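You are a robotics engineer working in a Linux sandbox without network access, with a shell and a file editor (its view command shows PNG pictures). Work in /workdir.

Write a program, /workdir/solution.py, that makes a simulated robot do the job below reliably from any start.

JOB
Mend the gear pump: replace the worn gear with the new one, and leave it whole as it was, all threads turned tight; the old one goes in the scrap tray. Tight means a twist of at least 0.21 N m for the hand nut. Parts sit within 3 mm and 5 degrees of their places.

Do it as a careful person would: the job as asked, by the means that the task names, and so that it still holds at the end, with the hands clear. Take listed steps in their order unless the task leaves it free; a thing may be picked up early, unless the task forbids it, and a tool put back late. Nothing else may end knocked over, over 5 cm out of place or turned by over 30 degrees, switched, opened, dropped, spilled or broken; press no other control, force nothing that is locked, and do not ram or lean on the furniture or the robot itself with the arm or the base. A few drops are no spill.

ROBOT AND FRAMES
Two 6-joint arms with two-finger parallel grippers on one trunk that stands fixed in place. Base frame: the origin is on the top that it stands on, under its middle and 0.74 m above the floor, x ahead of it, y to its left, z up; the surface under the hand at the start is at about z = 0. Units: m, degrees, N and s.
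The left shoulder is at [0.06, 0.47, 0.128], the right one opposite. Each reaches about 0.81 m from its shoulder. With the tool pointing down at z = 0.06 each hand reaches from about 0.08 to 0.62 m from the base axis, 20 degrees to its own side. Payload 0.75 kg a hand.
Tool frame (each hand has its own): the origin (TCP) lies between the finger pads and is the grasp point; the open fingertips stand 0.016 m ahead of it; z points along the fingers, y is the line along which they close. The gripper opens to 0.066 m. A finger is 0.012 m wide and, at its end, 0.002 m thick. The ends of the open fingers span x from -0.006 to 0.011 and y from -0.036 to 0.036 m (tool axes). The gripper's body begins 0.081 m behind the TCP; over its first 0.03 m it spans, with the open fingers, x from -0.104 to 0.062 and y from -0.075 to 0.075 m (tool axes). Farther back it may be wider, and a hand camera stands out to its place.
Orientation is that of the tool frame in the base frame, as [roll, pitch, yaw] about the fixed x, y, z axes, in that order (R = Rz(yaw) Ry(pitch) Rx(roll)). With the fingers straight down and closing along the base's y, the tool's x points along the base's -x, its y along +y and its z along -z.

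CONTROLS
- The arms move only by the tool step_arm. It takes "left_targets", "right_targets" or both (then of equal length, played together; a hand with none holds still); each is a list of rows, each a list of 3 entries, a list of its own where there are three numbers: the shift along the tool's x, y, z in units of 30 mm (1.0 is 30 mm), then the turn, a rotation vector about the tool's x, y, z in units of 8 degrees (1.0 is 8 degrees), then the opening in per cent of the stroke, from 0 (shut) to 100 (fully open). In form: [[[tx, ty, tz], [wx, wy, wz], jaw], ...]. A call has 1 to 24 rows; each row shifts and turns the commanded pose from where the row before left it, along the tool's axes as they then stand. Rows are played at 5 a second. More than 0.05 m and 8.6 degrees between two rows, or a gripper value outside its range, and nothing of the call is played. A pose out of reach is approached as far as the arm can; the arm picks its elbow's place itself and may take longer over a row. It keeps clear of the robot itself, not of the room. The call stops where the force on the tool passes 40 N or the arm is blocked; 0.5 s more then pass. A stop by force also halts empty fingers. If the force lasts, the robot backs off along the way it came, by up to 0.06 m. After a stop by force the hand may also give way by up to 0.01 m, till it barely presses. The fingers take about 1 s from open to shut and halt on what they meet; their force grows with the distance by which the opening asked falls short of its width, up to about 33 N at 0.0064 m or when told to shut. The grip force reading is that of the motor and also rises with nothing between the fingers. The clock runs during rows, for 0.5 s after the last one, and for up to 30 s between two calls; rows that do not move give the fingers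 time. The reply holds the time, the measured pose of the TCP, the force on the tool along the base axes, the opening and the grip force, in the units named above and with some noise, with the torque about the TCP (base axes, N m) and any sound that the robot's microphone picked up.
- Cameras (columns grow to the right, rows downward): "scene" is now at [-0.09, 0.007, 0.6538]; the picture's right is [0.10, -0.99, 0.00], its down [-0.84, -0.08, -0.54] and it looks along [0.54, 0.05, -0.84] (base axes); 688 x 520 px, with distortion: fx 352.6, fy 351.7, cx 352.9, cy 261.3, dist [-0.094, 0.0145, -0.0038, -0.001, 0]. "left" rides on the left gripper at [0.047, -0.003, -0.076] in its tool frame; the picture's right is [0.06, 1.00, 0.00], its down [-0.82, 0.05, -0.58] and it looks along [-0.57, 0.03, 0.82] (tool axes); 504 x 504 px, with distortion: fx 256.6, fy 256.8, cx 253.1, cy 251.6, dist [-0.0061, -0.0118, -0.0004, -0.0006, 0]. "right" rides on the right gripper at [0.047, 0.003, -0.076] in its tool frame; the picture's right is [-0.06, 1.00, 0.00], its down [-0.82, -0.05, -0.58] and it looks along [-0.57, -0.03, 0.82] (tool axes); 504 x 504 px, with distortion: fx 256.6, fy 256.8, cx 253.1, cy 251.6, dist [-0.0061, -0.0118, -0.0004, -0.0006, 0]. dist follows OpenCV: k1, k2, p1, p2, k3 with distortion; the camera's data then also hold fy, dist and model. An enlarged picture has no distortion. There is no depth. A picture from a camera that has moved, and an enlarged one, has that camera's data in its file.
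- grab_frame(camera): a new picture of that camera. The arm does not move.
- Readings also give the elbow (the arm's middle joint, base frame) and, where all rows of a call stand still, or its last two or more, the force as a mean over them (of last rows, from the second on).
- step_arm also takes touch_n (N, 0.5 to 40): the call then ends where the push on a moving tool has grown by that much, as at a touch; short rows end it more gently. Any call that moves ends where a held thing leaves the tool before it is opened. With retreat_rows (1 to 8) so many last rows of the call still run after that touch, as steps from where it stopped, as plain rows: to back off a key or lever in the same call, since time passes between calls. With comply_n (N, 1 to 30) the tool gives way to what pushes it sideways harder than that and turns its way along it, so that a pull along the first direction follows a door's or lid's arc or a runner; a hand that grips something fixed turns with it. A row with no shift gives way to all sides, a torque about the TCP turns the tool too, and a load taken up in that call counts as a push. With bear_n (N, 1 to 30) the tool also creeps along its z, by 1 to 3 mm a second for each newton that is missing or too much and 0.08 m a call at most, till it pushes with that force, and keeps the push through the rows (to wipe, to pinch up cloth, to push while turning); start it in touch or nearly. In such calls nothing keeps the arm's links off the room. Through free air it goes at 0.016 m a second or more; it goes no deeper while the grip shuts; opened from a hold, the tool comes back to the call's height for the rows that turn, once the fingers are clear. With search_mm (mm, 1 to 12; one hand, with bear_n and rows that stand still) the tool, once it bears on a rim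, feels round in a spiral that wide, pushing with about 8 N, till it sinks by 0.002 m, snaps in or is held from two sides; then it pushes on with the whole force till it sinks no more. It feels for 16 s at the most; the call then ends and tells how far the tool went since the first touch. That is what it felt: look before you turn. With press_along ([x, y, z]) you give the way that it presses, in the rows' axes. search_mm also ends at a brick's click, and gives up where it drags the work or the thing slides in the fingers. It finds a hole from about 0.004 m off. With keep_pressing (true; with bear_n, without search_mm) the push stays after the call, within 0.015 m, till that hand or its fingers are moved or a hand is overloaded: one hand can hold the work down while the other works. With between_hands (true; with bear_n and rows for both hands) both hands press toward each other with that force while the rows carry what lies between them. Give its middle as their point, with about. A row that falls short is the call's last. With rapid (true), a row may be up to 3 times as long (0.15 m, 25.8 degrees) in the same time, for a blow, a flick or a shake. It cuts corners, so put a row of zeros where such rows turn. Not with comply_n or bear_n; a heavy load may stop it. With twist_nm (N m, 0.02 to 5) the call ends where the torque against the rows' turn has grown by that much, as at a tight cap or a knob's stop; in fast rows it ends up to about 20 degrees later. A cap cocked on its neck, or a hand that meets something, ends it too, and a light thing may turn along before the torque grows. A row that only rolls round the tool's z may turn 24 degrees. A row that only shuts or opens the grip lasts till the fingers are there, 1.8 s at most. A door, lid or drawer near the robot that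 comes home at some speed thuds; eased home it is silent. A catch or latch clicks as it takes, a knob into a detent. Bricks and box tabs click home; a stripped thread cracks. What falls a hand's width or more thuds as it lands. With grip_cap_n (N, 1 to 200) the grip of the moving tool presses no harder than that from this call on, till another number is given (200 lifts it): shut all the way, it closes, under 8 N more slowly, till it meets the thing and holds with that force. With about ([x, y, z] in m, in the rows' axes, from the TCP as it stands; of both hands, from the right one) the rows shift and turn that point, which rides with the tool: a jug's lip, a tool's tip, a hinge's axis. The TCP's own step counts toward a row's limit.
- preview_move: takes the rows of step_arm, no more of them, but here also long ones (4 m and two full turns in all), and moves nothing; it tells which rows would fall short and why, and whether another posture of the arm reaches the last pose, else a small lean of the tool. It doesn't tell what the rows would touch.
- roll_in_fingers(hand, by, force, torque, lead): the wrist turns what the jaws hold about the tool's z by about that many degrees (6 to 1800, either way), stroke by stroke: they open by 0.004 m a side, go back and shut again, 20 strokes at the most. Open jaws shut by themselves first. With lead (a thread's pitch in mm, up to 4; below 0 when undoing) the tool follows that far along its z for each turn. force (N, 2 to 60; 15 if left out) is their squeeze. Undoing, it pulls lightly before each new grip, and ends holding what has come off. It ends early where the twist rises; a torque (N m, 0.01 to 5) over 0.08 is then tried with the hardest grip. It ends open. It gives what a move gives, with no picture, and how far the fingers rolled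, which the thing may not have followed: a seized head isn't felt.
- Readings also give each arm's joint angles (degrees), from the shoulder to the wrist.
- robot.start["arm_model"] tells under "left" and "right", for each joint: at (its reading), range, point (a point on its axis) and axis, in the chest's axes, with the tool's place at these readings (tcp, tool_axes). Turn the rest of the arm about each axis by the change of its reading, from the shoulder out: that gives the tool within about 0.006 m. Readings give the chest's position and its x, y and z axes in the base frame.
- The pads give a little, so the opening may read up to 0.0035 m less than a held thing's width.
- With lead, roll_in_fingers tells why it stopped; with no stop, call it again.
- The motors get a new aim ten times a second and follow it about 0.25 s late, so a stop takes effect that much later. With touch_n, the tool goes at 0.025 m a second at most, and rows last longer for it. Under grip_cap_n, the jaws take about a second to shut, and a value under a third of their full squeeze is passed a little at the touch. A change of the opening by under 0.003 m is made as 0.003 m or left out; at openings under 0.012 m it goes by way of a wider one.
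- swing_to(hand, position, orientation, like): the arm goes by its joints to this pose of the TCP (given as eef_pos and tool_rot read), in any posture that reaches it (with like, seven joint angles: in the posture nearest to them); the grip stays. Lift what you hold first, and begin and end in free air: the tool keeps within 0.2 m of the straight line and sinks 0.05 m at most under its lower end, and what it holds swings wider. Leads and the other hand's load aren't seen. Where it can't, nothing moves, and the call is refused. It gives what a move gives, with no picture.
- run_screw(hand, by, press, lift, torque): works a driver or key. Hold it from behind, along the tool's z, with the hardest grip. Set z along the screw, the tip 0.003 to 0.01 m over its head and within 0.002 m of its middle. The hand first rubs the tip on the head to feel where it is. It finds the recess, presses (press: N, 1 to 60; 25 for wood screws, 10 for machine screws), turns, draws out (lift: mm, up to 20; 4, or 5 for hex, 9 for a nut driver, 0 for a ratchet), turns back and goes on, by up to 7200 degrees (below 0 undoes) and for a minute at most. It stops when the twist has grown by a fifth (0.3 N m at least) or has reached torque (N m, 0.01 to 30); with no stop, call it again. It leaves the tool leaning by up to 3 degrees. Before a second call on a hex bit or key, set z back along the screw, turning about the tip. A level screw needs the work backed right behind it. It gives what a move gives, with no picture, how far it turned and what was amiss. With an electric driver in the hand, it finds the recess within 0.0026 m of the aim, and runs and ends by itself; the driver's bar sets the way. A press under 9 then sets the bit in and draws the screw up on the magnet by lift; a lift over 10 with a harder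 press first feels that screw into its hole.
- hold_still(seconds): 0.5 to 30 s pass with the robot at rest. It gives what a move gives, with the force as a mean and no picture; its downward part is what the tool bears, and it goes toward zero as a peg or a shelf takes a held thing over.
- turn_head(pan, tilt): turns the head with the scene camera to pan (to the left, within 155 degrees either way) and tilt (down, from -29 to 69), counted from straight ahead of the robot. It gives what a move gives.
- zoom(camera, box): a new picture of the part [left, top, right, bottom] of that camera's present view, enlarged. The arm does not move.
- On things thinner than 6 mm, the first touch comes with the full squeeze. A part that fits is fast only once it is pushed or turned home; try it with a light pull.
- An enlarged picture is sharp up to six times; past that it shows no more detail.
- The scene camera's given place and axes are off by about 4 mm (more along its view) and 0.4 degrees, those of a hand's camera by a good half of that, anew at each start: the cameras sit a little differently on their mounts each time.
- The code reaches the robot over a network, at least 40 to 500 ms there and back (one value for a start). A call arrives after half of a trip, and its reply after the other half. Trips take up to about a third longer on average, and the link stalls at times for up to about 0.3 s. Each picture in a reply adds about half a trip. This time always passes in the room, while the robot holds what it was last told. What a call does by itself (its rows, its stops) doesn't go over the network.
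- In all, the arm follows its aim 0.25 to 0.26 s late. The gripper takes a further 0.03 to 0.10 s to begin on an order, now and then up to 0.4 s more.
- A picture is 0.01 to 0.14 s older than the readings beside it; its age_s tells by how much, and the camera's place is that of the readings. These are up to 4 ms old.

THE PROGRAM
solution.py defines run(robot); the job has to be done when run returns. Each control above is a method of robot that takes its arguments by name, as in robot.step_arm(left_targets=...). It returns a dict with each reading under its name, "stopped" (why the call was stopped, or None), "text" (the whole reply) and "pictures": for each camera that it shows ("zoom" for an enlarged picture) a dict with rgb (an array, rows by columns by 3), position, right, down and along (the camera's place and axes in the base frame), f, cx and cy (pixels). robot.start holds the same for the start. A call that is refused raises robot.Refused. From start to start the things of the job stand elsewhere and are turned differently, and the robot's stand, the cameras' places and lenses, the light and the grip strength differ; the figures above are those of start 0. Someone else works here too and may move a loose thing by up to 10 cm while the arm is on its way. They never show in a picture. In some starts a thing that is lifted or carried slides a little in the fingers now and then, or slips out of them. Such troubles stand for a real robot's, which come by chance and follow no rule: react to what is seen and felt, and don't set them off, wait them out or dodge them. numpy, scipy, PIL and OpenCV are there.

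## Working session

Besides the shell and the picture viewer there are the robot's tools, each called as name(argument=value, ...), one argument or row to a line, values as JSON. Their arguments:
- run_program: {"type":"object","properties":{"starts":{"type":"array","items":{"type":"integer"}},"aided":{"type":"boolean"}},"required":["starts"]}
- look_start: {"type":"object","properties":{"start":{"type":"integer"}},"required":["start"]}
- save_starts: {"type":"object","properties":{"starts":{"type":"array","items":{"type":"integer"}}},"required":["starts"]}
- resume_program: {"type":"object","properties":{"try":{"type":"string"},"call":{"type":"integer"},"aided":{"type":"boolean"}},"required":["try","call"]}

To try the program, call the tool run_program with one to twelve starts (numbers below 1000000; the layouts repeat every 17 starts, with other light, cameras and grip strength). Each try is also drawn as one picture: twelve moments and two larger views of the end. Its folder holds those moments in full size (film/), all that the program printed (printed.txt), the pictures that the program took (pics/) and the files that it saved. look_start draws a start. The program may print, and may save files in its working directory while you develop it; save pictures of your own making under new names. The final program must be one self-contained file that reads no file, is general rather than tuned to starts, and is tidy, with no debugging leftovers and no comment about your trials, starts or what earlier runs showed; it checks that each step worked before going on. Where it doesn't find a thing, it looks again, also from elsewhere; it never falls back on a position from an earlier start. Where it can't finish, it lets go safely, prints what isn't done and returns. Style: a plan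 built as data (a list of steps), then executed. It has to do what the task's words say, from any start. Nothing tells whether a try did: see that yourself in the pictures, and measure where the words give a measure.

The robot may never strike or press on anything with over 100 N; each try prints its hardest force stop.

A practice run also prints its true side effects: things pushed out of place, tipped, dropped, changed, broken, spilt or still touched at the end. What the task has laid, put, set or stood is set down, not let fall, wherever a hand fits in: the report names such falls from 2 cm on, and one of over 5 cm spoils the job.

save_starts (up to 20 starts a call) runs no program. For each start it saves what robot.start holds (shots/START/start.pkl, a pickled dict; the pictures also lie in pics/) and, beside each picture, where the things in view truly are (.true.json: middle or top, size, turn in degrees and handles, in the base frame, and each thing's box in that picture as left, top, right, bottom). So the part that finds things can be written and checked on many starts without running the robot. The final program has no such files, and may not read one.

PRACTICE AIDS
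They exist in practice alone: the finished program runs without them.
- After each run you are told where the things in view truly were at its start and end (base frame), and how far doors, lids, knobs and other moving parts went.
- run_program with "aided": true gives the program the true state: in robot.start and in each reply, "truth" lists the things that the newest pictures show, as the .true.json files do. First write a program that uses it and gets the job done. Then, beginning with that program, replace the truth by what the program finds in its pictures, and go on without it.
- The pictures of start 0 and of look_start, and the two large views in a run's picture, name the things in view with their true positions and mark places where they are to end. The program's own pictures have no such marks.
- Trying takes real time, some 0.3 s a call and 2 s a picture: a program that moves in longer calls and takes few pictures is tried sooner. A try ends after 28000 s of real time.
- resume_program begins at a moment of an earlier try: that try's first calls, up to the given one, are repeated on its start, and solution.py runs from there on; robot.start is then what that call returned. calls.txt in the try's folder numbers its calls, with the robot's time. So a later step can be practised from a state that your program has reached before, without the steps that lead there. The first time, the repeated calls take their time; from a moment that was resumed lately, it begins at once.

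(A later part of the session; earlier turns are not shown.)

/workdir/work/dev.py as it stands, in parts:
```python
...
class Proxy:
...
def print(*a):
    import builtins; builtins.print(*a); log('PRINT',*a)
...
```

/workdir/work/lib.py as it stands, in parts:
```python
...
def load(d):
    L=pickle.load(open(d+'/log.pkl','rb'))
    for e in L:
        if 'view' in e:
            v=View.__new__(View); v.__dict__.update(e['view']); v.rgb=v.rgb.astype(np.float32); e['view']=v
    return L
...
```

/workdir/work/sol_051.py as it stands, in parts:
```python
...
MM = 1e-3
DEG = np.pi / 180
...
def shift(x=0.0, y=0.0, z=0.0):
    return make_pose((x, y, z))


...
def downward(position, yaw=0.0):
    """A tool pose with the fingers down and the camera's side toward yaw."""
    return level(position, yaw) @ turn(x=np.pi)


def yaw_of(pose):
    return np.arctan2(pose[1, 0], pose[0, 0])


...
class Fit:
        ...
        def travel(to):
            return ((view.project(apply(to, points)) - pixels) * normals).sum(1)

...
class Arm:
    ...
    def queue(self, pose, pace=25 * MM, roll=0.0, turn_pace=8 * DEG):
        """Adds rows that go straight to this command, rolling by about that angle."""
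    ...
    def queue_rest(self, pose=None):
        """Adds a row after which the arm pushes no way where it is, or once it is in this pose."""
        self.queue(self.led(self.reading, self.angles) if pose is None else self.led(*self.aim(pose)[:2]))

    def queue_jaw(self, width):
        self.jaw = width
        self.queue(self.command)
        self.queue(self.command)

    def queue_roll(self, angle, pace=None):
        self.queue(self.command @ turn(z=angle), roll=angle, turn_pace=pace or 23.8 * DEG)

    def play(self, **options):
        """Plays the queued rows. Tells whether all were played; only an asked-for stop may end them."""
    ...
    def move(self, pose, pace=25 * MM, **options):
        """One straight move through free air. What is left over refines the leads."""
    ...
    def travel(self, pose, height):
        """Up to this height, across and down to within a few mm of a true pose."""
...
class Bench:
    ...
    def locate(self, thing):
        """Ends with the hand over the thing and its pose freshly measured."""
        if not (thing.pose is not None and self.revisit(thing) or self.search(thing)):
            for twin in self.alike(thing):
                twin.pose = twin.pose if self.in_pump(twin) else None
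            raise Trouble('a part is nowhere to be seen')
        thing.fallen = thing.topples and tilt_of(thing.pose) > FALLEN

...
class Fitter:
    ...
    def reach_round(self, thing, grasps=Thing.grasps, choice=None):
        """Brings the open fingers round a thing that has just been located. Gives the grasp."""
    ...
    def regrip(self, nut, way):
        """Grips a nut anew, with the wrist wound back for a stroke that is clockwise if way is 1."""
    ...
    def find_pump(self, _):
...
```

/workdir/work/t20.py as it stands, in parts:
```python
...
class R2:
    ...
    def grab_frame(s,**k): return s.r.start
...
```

View /workdir/runs/051_start128/film.png

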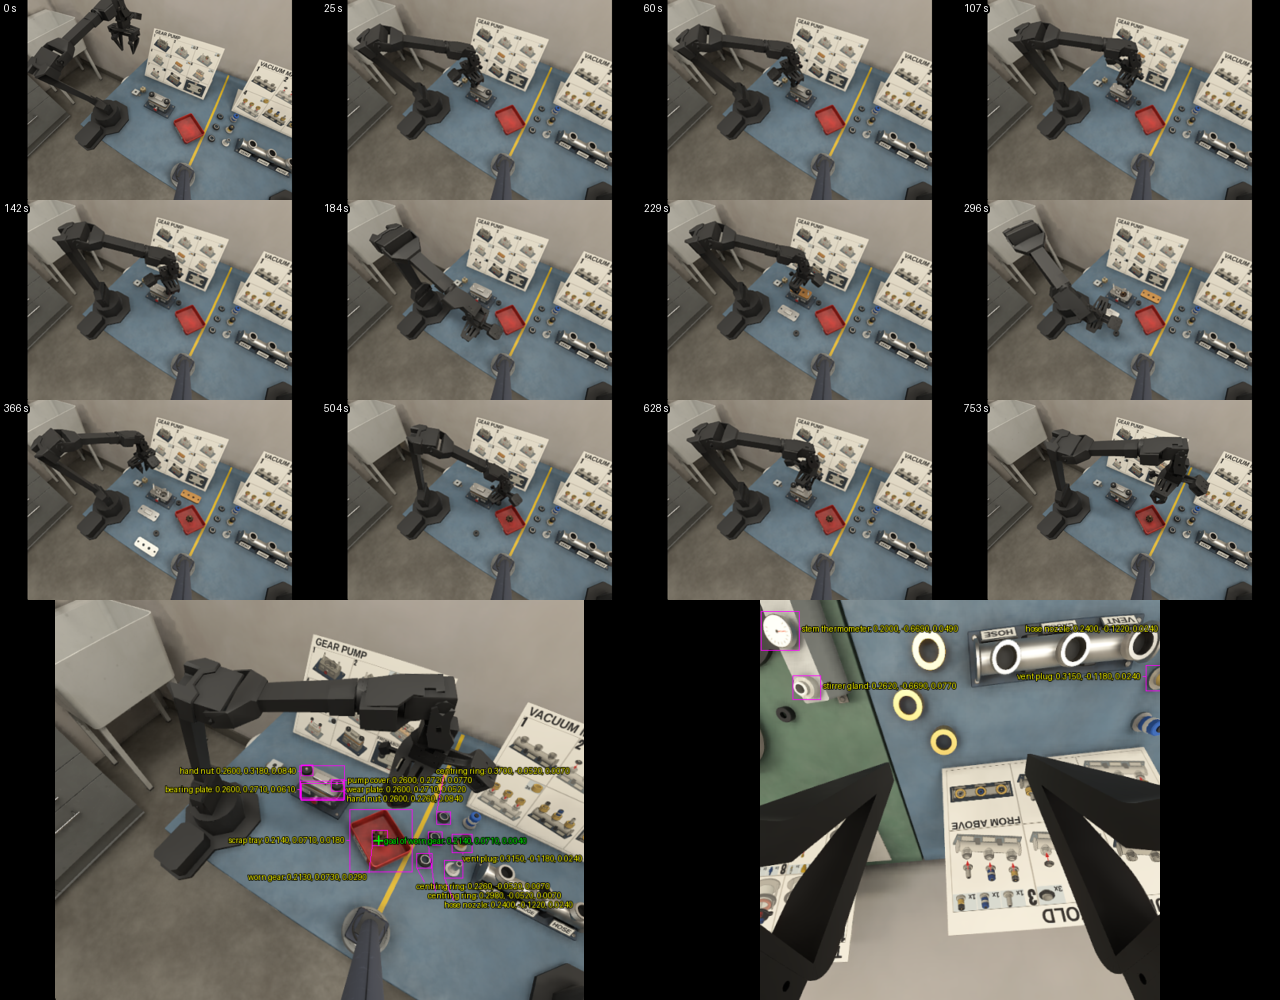

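View /workdir/runs/051_start129/film.png

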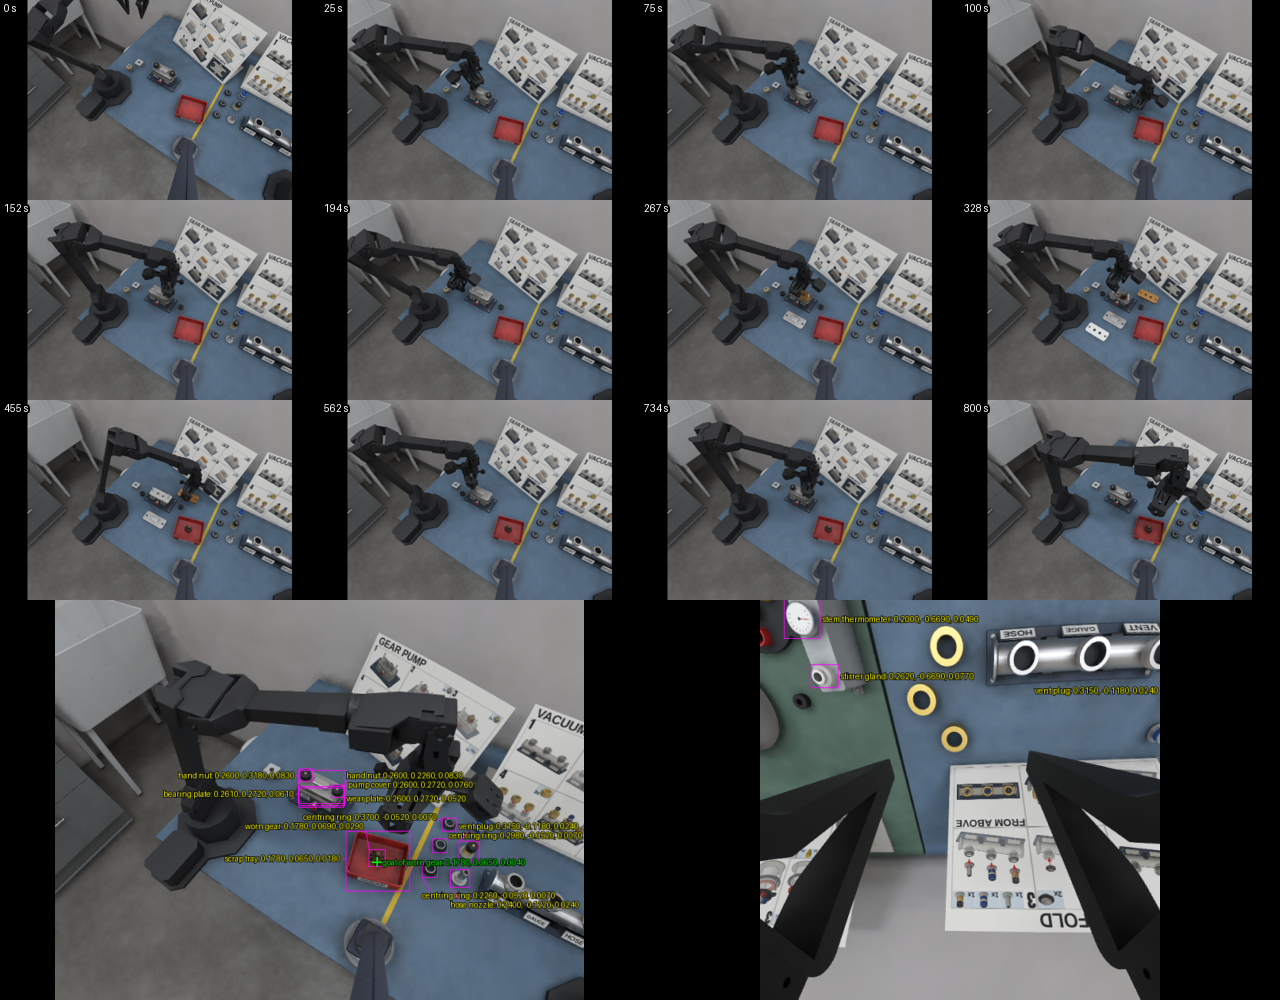

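View /workdir/runs/051_start121/film.png

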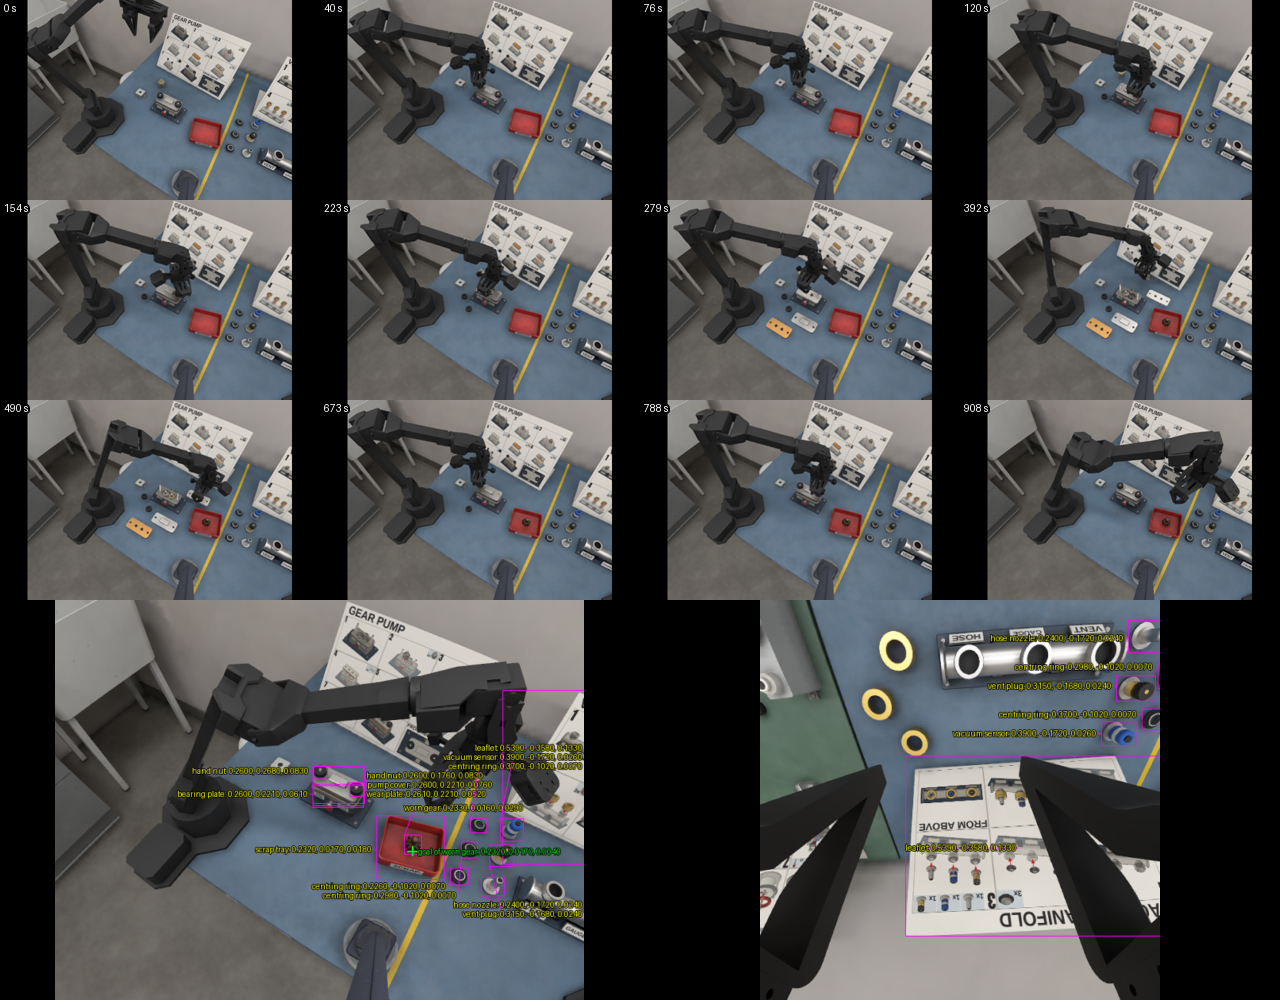

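```bash
cd /workdir && cat work/dev.py && echo ------- && cat work/j15.py && echo ------- && cat work/j14.py && echo ----
```

```text
# ============================ development wrapper ============================
import pickle, os, time, glob, json, traceback
np.set_printoptions(precision=2, suppress=True, linewidth=170)
def tw(T):
    t=to_twist(T); return np.r_[t[:3]/MM,t[3:]/DEG]
class G: resume='*'; fitter=None; robot=None; f=None; nfit=0; true0=None; t0=time.time(); tag=''; truth=[]; marks=[]
def log(*a):
    G.f.write(' '.join(str(x) for x in a)+'\n'); G.f.flush()
def PP():
    p=G.fitter and G.fitter.bench.pump
    return np.eye(4) if p is None or p is False else p
def show_pose(T):
    T=inv(PP())@T; return '%s yaw %.1f tilt %s'%(T[:3,3]/MM,yaw_of(T)/DEG,T[:2,2]/DEG)
def true_lines(*names):
    for t in G.truth:
        if any(n in t['name'] for n in names) and G.true0 is not None:
            c=np.array(t.get('centre',t.get('top')))-[*G.true0,0]
            if norm(c)<.45: log('        TRUE',t['name'],np.array([c[1],-c[0],c[2]])/MM,'yaw',t['yaw']-90,'tilt',t.get('tilt'),t.get('foot_top_z'))
class Proxy:
    def __init__(s,robot): s.r=robot; s.start=robot.start; s.Refused=robot.Refused; s.n=0; s.last=robot.start; s.t=robot.start.get('t')
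    def __getattr__(s,name):
        fn=getattr(s.r,name)
        def call(**k):
            r=fn(**k); s.n+=1; s.last=r; s.t=r.get('t',s.t)
            if r.get('truth'): G.truth=r['truth']
            o={a:b for a,b in k.items() if 'targets' not in a}
            line='%d %s %s'%(s.n,name,o or '')
            if 'left_targets' in k:
                rows=k['left_targets']; line+=' rows %d d %s w %s jaw %.1f'%(len(rows),np.sum([x[0] for x in rows],0)*30,np.sum([x[1] for x in rows],0)*8,rows[-1][2]*.66)
            if 'left_eef_pos' in r:
                line+='\n      t %.1f (%.0f) F %s M %s open %.1f grip %.1f q5 %.1f'%(r['t'],time.time()-G.t0,np.array(r['left_contact_force']),np.array(r['left_moment']),r['left_opening']*1e3,r['left_grasp_force'],r['left_joint angles'][6])
                if G.fitter:
                    arm=G.fitter.arm; old=dict(arm.__dict__); arm.note(r); line+=' tip '+show_pose(arm.pose@shift(z=TIP)); arm.__dict__.update(old)
                if r.get('stopped'): line+='\n      STOP '+r['stopped']
                if r.get('sound'): line+='\n      SOUND '+str(r['sound'])
            log(line)
            return r
        return call
_fit_edges=fit_edges
def fit_edges(view,shape,guess,doubt,others=(),**o):
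    fit=_fit_edges(view,shape,guess,doubt,others,**o); G.nfit+=1
    name=next((k for k,v in globals().items() if v is shape and k.isupper()),'other')
    log('    fit %d %s sup %.2f n %d %s  off %s'%(G.nfit,name,fit.support,fit.count,show_pose(view.pose@fit.pose),tw(inv(guess)@fit.pose)))
    im=((view.rgb/255)**.8*255).astype(np.uint8)
    for pose,col in ((guess,(255,0,255)),(fit.pose,(0,255,0))):
        p=visible_edges(shape,pose,others)[0]; px=view.project(apply(pose,p))
        for u in px[view.shows(px)][::1 if col[1] else 3]: cv2.circle(im,tuple(int(x) for x in np.rint(u*16)),12,col,-1,cv2.LINE_AA,4)
    cv2.putText(im,'%d %s %.2f c%d'%(G.nfit,name,fit.support,G.robot.n),(4,18),0,.6,(255,255,0),2)
    cv2.imwrite('fit_%04d.jpg'%G.nfit,im[...,::-1],[1,88])
    d={k:v for k,v in view.__dict__.items() if k not in('rgb','blocked')}
    G.fits.append(dict(n=G.nfit,call=G.robot.n,name=name,view=d,blocked=cv2.imencode('.png',view.blocked)[1],guess=guess,doubt=doubt,options=o,pose=fit.pose,pump=PP(),truth=G.truth,place=G.place,
        others=[(next((k for k,v in globals().items() if v is s and k.isupper()),None),p) for s,p in others]))
    return fit
G.fits=[]
_accept=Bench.accept
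def accept(self,view,thing,fit,**k):
    found=_accept(self,view,thing,fit,**k); name=next(k for k,v in self.things.items() if v is thing)
    log('    recognise',name,found,'sup %.2f tilt %.0f'%(fit.support,tilt_of(view.pose@fit.pose)/DEG),'centre',apply(inv(PP())@view.pose@fit.pose,[0,0,thing.height/2])/MM); true_lines(name.split()[-1] if 'nut' in name else name); return found
Bench.accept=accept
_outlines=Bench.outlines_at
def outlines_at(self,view,thing,place):
    log('  > outlines',apply(inv(PP()),place)/MM); G.place=(next(k for k,v in self.things.items() if v is thing),place); return _outlines(self,view,thing,place)
Bench.outlines_at=outlines_at
_identify=Bench.identify
def identify(self,view,thing,guesses):
    log('  > identify first fit',G.nfit+1)
    try: return _identify(self,view,thing,guesses)
    finally: G.place=None
G.place=None
Bench.identify=identify
def traced(cls,*names):
    for name in names:
        def make(fn,name):
            def call(self,*a,**k):
                log('  >',name); return fn(self,*a,**k)
            return call
        setattr(cls,name,make(getattr(cls,name),name))
traced(Fitter,*[n for n in Fitter.__dict__ if n[0]!='_' and not any(s[1] is getattr(Fitter,n) for s in PLAN)]); traced(Bench,'locate','search','inspect','measure_grip','free_spot','travel')
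def print(*a):
    import builtins; builtins.print(*a); log('PRINT',*a)
def save_state(fitter,number):
    b=fitter.bench; cut=lambda o,*k:{a:v for a,v in o.__dict__.items() if a not in k}
    state=dict(number=number,t=G.robot.t,call=G.robot.n,start=G.start,true0=G.true0,arm=cut(fitter.arm,'robot','reply'),eye=cut(b.eye,'robot','arm','lens'),lens=b.eye.lens.__dict__,
        bench=cut(b,'robot','arm','eye','things','held','scene'),scene=b.scene.__dict__,held=next((k for k,v in b.things.items() if v is b.held),None),things={k:(v.home,v.pose,v.fallen) for k,v in b.things.items()})
    for k in('lens','scene'): state[k]=dict(state[k],rgb=state[k]['rgb'].astype(np.uint8)[:1,:1],blocked=state[k]['blocked'].shape)
    pickle.dump(state,open('ckpt_%02d.pkl'%number,'wb'))
def load_state(robot):
    states=[pickle.load(open(f,'rb')) for f in sorted(glob.glob('/workdir/runs/%s_start%d*/ckpt_*.pkl'%(G.resume,G.start)))]
    s=min(states[::-1],key=lambda s:abs(s['t']-robot.start['t'])+50*norm(s['arm']['reading'][:3,3]-robot.start['left_eef_pos']))
    print('resuming at step',s['number'],'t',s['t'],robot.start['t'])
    def new(cls,d): o=cls.__new__(cls); o.__dict__.update(d); return o
    view=lambda d:new(View,dict(d,blocked=np.zeros(d['blocked'],np.uint8)))
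    arm=new(Arm,dict(s['arm'],robot=robot)); arm.note(robot.start)
    b=new(Bench,dict(s['bench'],robot=robot,arm=arm,things=loose_things(),scene=view(s['scene']),eye=new(HandCamera,dict(s['eye'],robot=robot,arm=arm,lens=view(s['lens'])))))
    for k,(home,pose,fallen) in s['things'].items(): b.things[k].home,b.things[k].pose,b.things[k].fallen=home,pose,fallen
    b.held=b.things.get(s['held']); G.true0=s['true0']; robot.n=s['call']
    return new(Fitter,dict(arm=arm,bench=b)),s['number']
def steps(fitter,first,last):
    for number in range(first,min(last,len(PLAN))):
        log('=====',number,PLAN[number][0]); ok=carry_out(fitter,PLAN[number],G.robot.Refused)
        (log if ok else print)('step',number,PLAN[number][0],'ok' if ok else 'FAILED','call',G.robot.n,'t',G.robot.t,'real %.0f'%(time.time()-G.t0))
        log('LEADS',(fitter.arm.leads/DEG).ravel())
        if not ok: return False
        if 'left_eef_pos' not in G.robot.last: G.robot.hold_still(seconds=.5)
        save_state(fitter,number+1); G.marks.append('%d@%d'%(number+1,G.robot.n))
        pickle.dump(G.fits,open('fits.pkl','wb'))
    return True
def run(robot):
    G.f=open('calls.log','a'); G.start=int(os.getcwd().split('_start')[-1].split('_')[0]); G.robot=robot=Proxy(robot); G.t0=time.time()
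    for t in robot.start.get('truth',[]):
        if t['name']=='pump cover': G.true0=t['centre'][:2]
    try:
        fitter,first=load_state(robot) if robot.start['t']>1 else (Fitter(robot),0)
        G.fitter=fitter; first and log('===== 0 resumed'); job(fitter,first)
    except Exception: print(traceback.format_exc())
    finally: pickle.dump(G.fits,open('fits.pkl','wb')); print('ckpts',*G.marks,'real %.0f'%(time.time()-G.t0))
-------
G.resume='044'
def true_of(name):
    key=name.split()[-1] if 'nut' in name or 'cover' in name else name
    G.robot.grab_frame(camera='scene'); L=[t for t in G.truth if key in t['name']]
    return [(np.round(apply(inv(PP()),t['centre'])/MM).astype(int).tolist(),int(t['yaw']-90),t.get('tilt')) for t in L]
def told(n):
    fn=getattr(Fitter,n)
    def call(self,p,*a):
        name=next(k for k,v in self.bench.things.items() if v is p); c=G.robot.n
        fn(self,p,*a); print('   ',n,name,'c%d'%c,'->',true_of(name))
    setattr(Fitter,n,call)
for n in('shove','slide_clear','turn_over'): told(n)
def job(fitter,first):
    fitter.arm.anchor(); fitter.arm.jaw=0; ATTEMPTS=4
    steps(fitter,first,first+1)
ATTEMPTS=4
-------
DONE=set(); STEP=[0]; CHANCE=dict(plate=1.0,other=0.0); SEED=0
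def true_of(name):
    key=name.split()[-1] if 'nut' in name or 'cover' in name else name
    G.robot.grab_frame(camera='scene'); L=[t for t in G.truth if key in t['name']]
    return [(np.round(apply(inv(PP()),t['centre'])/MM).astype(int).tolist(),int(t['yaw']-90),t.get('tilt')) for t in L]
_play=Arm.play
def play(self,**o):
    """fault injection: the first long carry of each step loses the part on the way"""
    b=G.fitter and G.fitter.bench
    if not (b and b.held and len(self.rows)>9 and not o and STEP[0] not in DONE and self.holding and TRAVEL[0]): return _play(self,**o)
    DONE.add(STEP[0]); rng=np.random.default_rng(G.start*100+STEP[0]+SEED*10**6)
    if rng.random()>CHANCE['plate' if b.held.is_plate else 'other']: return _play(self,**o)
    name=next(k for k,v in b.things.items() if v is b.held)
    n=int(len(self.rows)*rng.uniform(.25,.85)); rows=self.rows[:n][:21]; self.rows=[]
    jaw=min(100,100*(self.opening+8*MM)/STROKE); z=[[0,0,0],[0,0,0]]
    self.note(self.robot.step_arm(left_targets=rows+[z+[jaw]]*3)); self.anchor()
    self.queue(shift(z=10*MM)@self.command); self.queue_jaw(0); _play(self)
    if self.holding: print('  drop failed',name)
    print('  drop',name,'c%d'%G.robot.n,true_of(name))
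    raise Trouble('the fingers hold nothing')
Arm.play=play
TRAVEL=[0]; _travel=Arm.travel
def travel(self,*a):
    TRAVEL[0]=1
    try: return _travel(self,*a)
    finally: TRAVEL[0]=0
Arm.travel=travel
_print=print
def print(*a):
    (log if 'fingers hold nothing' in str(a[0]) else _print)(*a)
def job(fitter,first):
    for n in range(first,12):
        STEP[0]=n
        if not steps(fitter,n,n+1): break
----
```

save_starts(
  starts=[130,128,129,121],
)

```text
shots/130: start.pkl, pics/000_scene.true.json, pics/000_right.true.json, pics/000_left.true.json
shots/128: start.pkl, pics/000_scene.true.json, pics/000_right.true.json, pics/000_left.true.json
shots/129: start.pkl, pics/000_scene.true.json, pics/000_right.true.json, pics/000_left.true.json
shots/121: start.pkl, pics/000_scene.true.json, pics/000_right.true.json, pics/000_left.true.json
```

```bash
cd /workdir
cat > work/j17.py <<'E'
def run(robot):
    """probe: from the end of a try, twist each nut on to 0.30 N m as read; the truth tells whether it turned"""
    G.f=open('calls.log','a'); G.start=int(os.getcwd().split('_start')[-1].split('_')[0]); G.robot=robot=Proxy(robot)
    first=pickle.load(open('/workdir/shots/%d/start.pkl'%G.start,'rb'))
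    now=dict(robot.start); pics=dict(first['pictures'])
    pics['left']=robot.grab_frame(camera='left')['pictures']['left']; pics['scene']=robot.grab_frame(camera='scene')['pictures']['scene']
    robot.start={**first,**now,'pictures':pics}
    def nuts(): 
        robot.grab_frame(camera='scene'); return [(round(t['centre'][1],3),round(t['centre'][2],4),t['yaw']) for t in G.truth if 'nut' in t['name']]
    print('before',nuts())
    f=G.fitter=Fitter(robot); arm,b=f.arm,f.bench
    f.find_pump(None)
    for name in('left nut','right nut'):
        nut=b.things[name]; b.locate(nut); f.reach_round(nut); f.regrip(nut,1); arm.play()
        q0=arm.angles[5]; out=[]
        for _ in range(14):
            arm.queue_roll(.5*DEG); arm.queue(arm.command); arm.play(); out.append('%.1f:%.2f'%((q0-arm.angles[5])/DEG,arm.torque))
            if arm.torque>.30: break
        print(name,'open %.1f'%(arm.opening/MM),'deg:Nm',*out)
        arm.queue_rest(); arm.queue_jaw(nut.jaw); arm.play(); arm.move(shift(z=25*MM)@arm.pose,15*MM)
    arm.travel(downward((.25,.05,.25),yaw_of(arm.pose)),.25)
    print('after',nuts())
E
./mk j17; for s in 130 128 129 121; do tail -1 runs/051_start$s/calls.txt; done
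```

```text
2177 solution.py
457 702.7 s step_arm
467 753.4 s step_arm
473 799.6 s step_arm
513 907.5 s step_arm
```

resume_program(
  try="051_start130",
  call=457,
  aided=true,
)

```text
start 130: the program crashed; ended at 779 s after 48 calls; force stops 0; side effects: none; picture: runs/053_start130/film.png
truly, at the start (base frame, m): new gear middle [0.352, 0.363, 0.025], turned -134.0 degrees; wear plate middle [0.26, 0.272, 0.052], turned -90.0 degrees; bearing plate middle [0.26, 0.272, 0.061], turned -90.0 degrees; pump cover middle [0.26, 0.272, 0.077], turned -90.0 degrees; hand nut middle [0.26, 0.318, 0.084], turned -90.0 degrees; hand nut middle [0.26, 0.226, 0.084], turned -90.0 degrees; scrap tray top [0.235, 0.084, 0.004], turned -59.0 degrees; stirrer gland middle [0.262, -0.669, 0.077], turned -90.0 degrees; stem thermometer middle [0.2, -0.669, 0.049], turned -90.0 degrees; leaflet middle [0.539, -0.308, 0.133], turned -90.0 degrees; leaflet middle [0.529, 0.142, 0.133], turned -86.0 degrees; scrap tray middle [0.235, 0.084, 0.018], turned -59.0 degrees
truly, at the end (base frame, m): wear plate middle [0.26, 0.272, 0.052], turned -90.0 degrees; bearing plate middle [0.261, 0.272, 0.061], turned -90.0 degrees; pump cover middle [0.26, 0.272, 0.077], turned -90.0 degrees; hand nut middle [0.26, 0.318, 0.084], turned 179.0 degrees; hand nut middle [0.26, 0.226, 0.084], turned -28.0 degrees; worn gear middle [0.234, 0.085, 0.029], turned -87.0 degrees; scrap tray top [0.235, 0.084, 0.004], turned -59.0 degrees; scrap tray middle [0.235, 0.084, 0.018], turned -59.0 degrees; leaflet middle [0.529, 0.142, 0.133], turned -86.0 degrees; centring ring middle [0.226, -0.052, 0.007], turned -90.0 degrees; centring ring middle [0.298, -0.052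, 0.007], turned -90.0 degrees; stirrer gland middle [0.262, -0.669, 0.077], turned -90.0 degrees; centring ring middle [0.37, -0.052, 0.007], turned -90.0 degrees; stem thermometer middle [0.2, -0.669, 0.049], turned -90.0 degrees; vent plug middle [0.315, -0.118, 0.024], turned -90.0 degrees; hose nozzle middle [0.24, -0.122, 0.024], turned -90.0 degrees
before [(0.318, 0.084, 179.0), (0.226, 0.084, -28.0)]
left nut open 28.4 deg:Nm 0.3:0.28 0.3:0.26 0.4:0.40
right nut open 28.2 deg:Nm 0.0:0.02 0.1:0.17 0.3:0.24 0.5:0.29 0.6:0.33
Traceback (most recent call last):
  File "solution.py", line 2176, in run
    arm.travel(downward((.25,.05,.25),yaw_of(arm.pose)),.25)
    ~~~~~~~~~~^^^^^^^^^^^^^^^^^^^^^^^^^^^^^^^^^^^^^^^^^^^^^^
  File "solution.py", line 800, in travel
    goal, angles, roll = self.aim(pose)
                         ~~~~~~~~^^^^^^
  File "solution.py", line 770, in aim
    raise OutOfReach('a pose is out of reach')
<run_path>.OutOfReach: a pose is out of reach
```

```bash
cd /workdir && sed -i 's/    arm.travel(downward((.25,.05,.25),yaw_of(arm.pose)),.25)/    f.withdraw(None)/' work/j17.py && ./mk j17
```

```text
2177 solution.py
```

resume_program(
  try="051_start128",
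  call=467,
  aided=true,
)

```text
start 128: the program ran to its end; ended at 829 s after 48 calls; force stops 0; side effects: none; picture: runs/054_start128/film.png
truly, at the start (base frame, m): new gear middle [0.303, 0.414, 0.025], turned 166.0 degrees; wear plate middle [0.26, 0.272, 0.052], turned -90.0 degrees; bearing plate middle [0.26, 0.272, 0.061], turned -90.0 degrees; pump cover middle [0.26, 0.272, 0.077], turned -90.0 degrees; hand nut middle [0.26, 0.318, 0.084], turned -90.0 degrees; hand nut middle [0.26, 0.226, 0.084], turned -90.0 degrees; scrap tray top [0.214, 0.071, 0.004], turned -124.0 degrees; stirrer gland middle [0.262, -0.669, 0.077], turned -90.0 degrees; stem thermometer middle [0.2, -0.669, 0.049], turned -90.0 degrees; leaflet middle [0.524, 0.283, 0.133], turned -89.0 degrees; leaflet middle [0.539, -0.308, 0.133], turned -90.0 degrees
truly, at the end (base frame, m): wear plate middle [0.26, 0.271, 0.052], turned -90.0 degrees; bearing plate middle [0.26, 0.271, 0.061], turned -90.0 degrees; pump cover middle [0.26, 0.272, 0.077], turned -90.0 degrees; hand nut middle [0.26, 0.318, 0.084], turned 173.0 degrees; hand nut middle [0.26, 0.226, 0.084], turned 18.0 degrees; worn gear middle [0.213, 0.073, 0.029], turned -86.0 degrees; scrap tray top [0.214, 0.071, 0.004], turned -124.0 degrees; scrap tray middle [0.214, 0.071, 0.018], turned -124.0 degrees; leaflet middle [0.524, 0.283, 0.133], turned -89.0 degrees; stirrer gland middle [0.262, -0.669, 0.077], turned -90.0 degrees; stem thermometer middle [0.2, -0.669, 0.049], turned -90.0 degrees; centring ring middle [0.226, -0.052, 0.007], turned -90.0 degrees; centring ring middle [0.298, -0.052, 0.007], turned -90.0 degrees; leaflet middle [0.539, -0.308, 0.133], turned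 -90.0 degrees; centring ring middle [0.37, -0.052, 0.007], turned -90.0 degrees; vent plug middle [0.315, -0.118, 0.024], turned -90.0 degrees
before [(0.318, 0.084, 173.0), (0.226, 0.084, 18.0)]
left nut open 28.0 deg:Nm 0.1:0.17 0.4:0.23 0.5:0.36
right nut open 28.6 deg:Nm 0.0:0.28 0.2:0.40
after [(0.318, 0.084, 173.0), (0.226, 0.084, 18.0)]
```

resume_program(
  try="051_start129",
  call=473,
  aided=true,
)

```text
start 129: the program ran to its end; ended at 911 s after 52 calls; force stops 0; side effects: none; picture: runs/055_start129/film.png
truly, at the start (base frame, m): new gear middle [0.207, 0.463, 0.025], turned 67.0 degrees; wear plate middle [0.26, 0.272, 0.052], turned -90.0 degrees; bearing plate middle [0.26, 0.272, 0.061], turned -90.0 degrees; pump cover middle [0.26, 0.272, 0.077], turned -90.0 degrees; hand nut middle [0.26, 0.318, 0.084], turned -90.0 degrees; hand nut middle [0.26, 0.226, 0.084], turned -90.0 degrees; scrap tray top [0.178, 0.065, 0.004], turned -76.0 degrees; stirrer gland middle [0.262, -0.669, 0.077], turned -90.0 degrees; stem thermometer middle [0.2, -0.669, 0.049], turned -90.0 degrees; leaflet middle [0.539, -0.308, 0.133], turned -90.0 degrees; leaflet middle [0.561, 0.157, 0.133], turned -108.0 degrees
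truly, at the end (base frame, m): wear plate middle [0.26, 0.272, 0.052], turned -90.0 degrees; bearing plate middle [0.261, 0.272, 0.061], turned -90.0 degrees; pump cover middle [0.26, 0.272, 0.076], turned -90.0 degrees; hand nut middle [0.26, 0.318, 0.083], turned -167.0 degrees; hand nut middle [0.26, 0.226, 0.083], turned -23.0 degrees; worn gear middle [0.178, 0.069, 0.029], turned -88.0 degrees; scrap tray top [0.178, 0.065, 0.004], turned -76.0 degrees; scrap tray middle [0.178, 0.065, 0.018], turned -76.0 degrees; stirrer gland middle [0.262, -0.669, 0.077], turned -90.0 degrees; stem thermometer middle [0.2, -0.669, 0.049], turned -90.0 degrees; leaflet middle [0.561, 0.157, 0.133], turned -108.0 degrees; centring ring middle [0.298, -0.052, 0.007], turned -90.0 degrees; centring ring middle [0.226, -0.052, 0.007], turned -90.0 degrees; leaflet middle [0.539, -0.308, 0.133], turned -90.0 degrees; centring ring middle [0.37, -0.052, 0.007], turned -90.0 degrees; vent plug middle [0.315, -0.118, 0.024], turned -90.0 degrees
before [(0.318, 0.083, -167.0), (0.226, 0.083, -22.0)]
left nut open 28.4 deg:Nm 0.6:0.23 0.7:0.25 0.9:0.35
right nut open 28.0 deg:Nm 0.0:0.13 0.1:0.29 0.5:0.37
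after [(0.318, 0.083, -167.0), (0.226, 0.083, -23.0)]
```

resume_program(
  try="051_start121",
  call=513,
  aided=true,
)

```text
start 121: the program ran to its end; ended at 1007 s after 48 calls; force stops 0; side effects: none; picture: runs/056_start121/film.png
truly, at the start (base frame, m): new gear middle [0.375, 0.333, 0.025], turned 86.0 degrees; wear plate middle [0.26, 0.222, 0.052], turned -90.0 degrees; bearing plate middle [0.26, 0.222, 0.061], turned -90.0 degrees; pump cover middle [0.26, 0.222, 0.077], turned -90.0 degrees; hand nut middle [0.26, 0.268, 0.084], turned -90.0 degrees; hand nut middle [0.26, 0.176, 0.084], turned -90.0 degrees; scrap tray top [0.232, 0.017, 0.004], turned -76.0 degrees; leaflet middle [0.539, -0.358, 0.133], turned -90.0 degrees; stirrer gland middle [0.262, -0.719, 0.077], turned -90.0 degrees; stem thermometer middle [0.2, -0.719, 0.049], turned -90.0 degrees; leaflet middle [0.566, 0.221, 0.133], turned -97.0 degrees; vent plug middle [0.315, -0.168, 0.024], turned -90.0 degrees; hose nozzle middle [0.24, -0.172, 0.024], turned -90.0 degrees; vacuum sensor middle [0.39, -0.172, 0.026], turned -90.0 degrees
truly, at the end (base frame, m): wear plate middle [0.261, 0.221, 0.052], turned -90.0 degrees; bearing plate middle [0.26, 0.221, 0.061], turned -90.0 degrees; pump cover middle [0.26, 0.221, 0.076], turned -90.0 degrees; hand nut middle [0.26, 0.268, 0.083], turned 133.0 degrees; hand nut middle [0.26, 0.176, 0.083], turned 9.0 degrees; worn gear middle [0.233, 0.016, 0.029], turned -87.0 degrees; scrap tray top [0.232, 0.017, 0.004], turned -76.0 degrees; scrap tray middle [0.232, 0.017, 0.018], turned -76.0 degrees; leaflet middle [0.566, 0.221, 0.133], turned -97.0 degrees; leaflet middle [0.539,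 -0.358, 0.133], turned -90.0 degrees; stirrer gland middle [0.262, -0.719, 0.077], turned -90.0 degrees; stem thermometer middle [0.2, -0.719, 0.049], turned -90.0 degrees; centring ring middle [0.226, -0.102, 0.007], turned -90.0 degrees; centring ring middle [0.298, -0.102, 0.007], turned -90.0 degrees; centring ring middle [0.37, -0.102, 0.007], turned -90.0 degrees; vent plug middle [0.315, -0.168, 0.024], turned -90.0 degrees
before [(0.268, 0.083, 133.0), (0.176, 0.083, 9.0)]
left nut open 28.3 deg:Nm 0.0:0.21 0.0:0.34
right nut open 28.6 deg:Nm 0.0:0.10 0.1:0.22 0.1:0.32
after [(0.268, 0.083, 133.0), (0.176, 0.083, 9.0)]
```

```bash
cd /workdir && ./mk && cmp solution.py work/sol_051.py && cmp solution.py runs/051_start130/solution.py && echo identical && grep -nE "truth|open\(|pickle|import os|TODO|debug" solution.py; awk 'length>120' solution.py | wc -l; ls runs | tail -8
```

```text
2037 solution.py
identical
0
051_start128
051_start129
051_start130
051_start131
053_start130
054_start128
055_start129
056_start121
```

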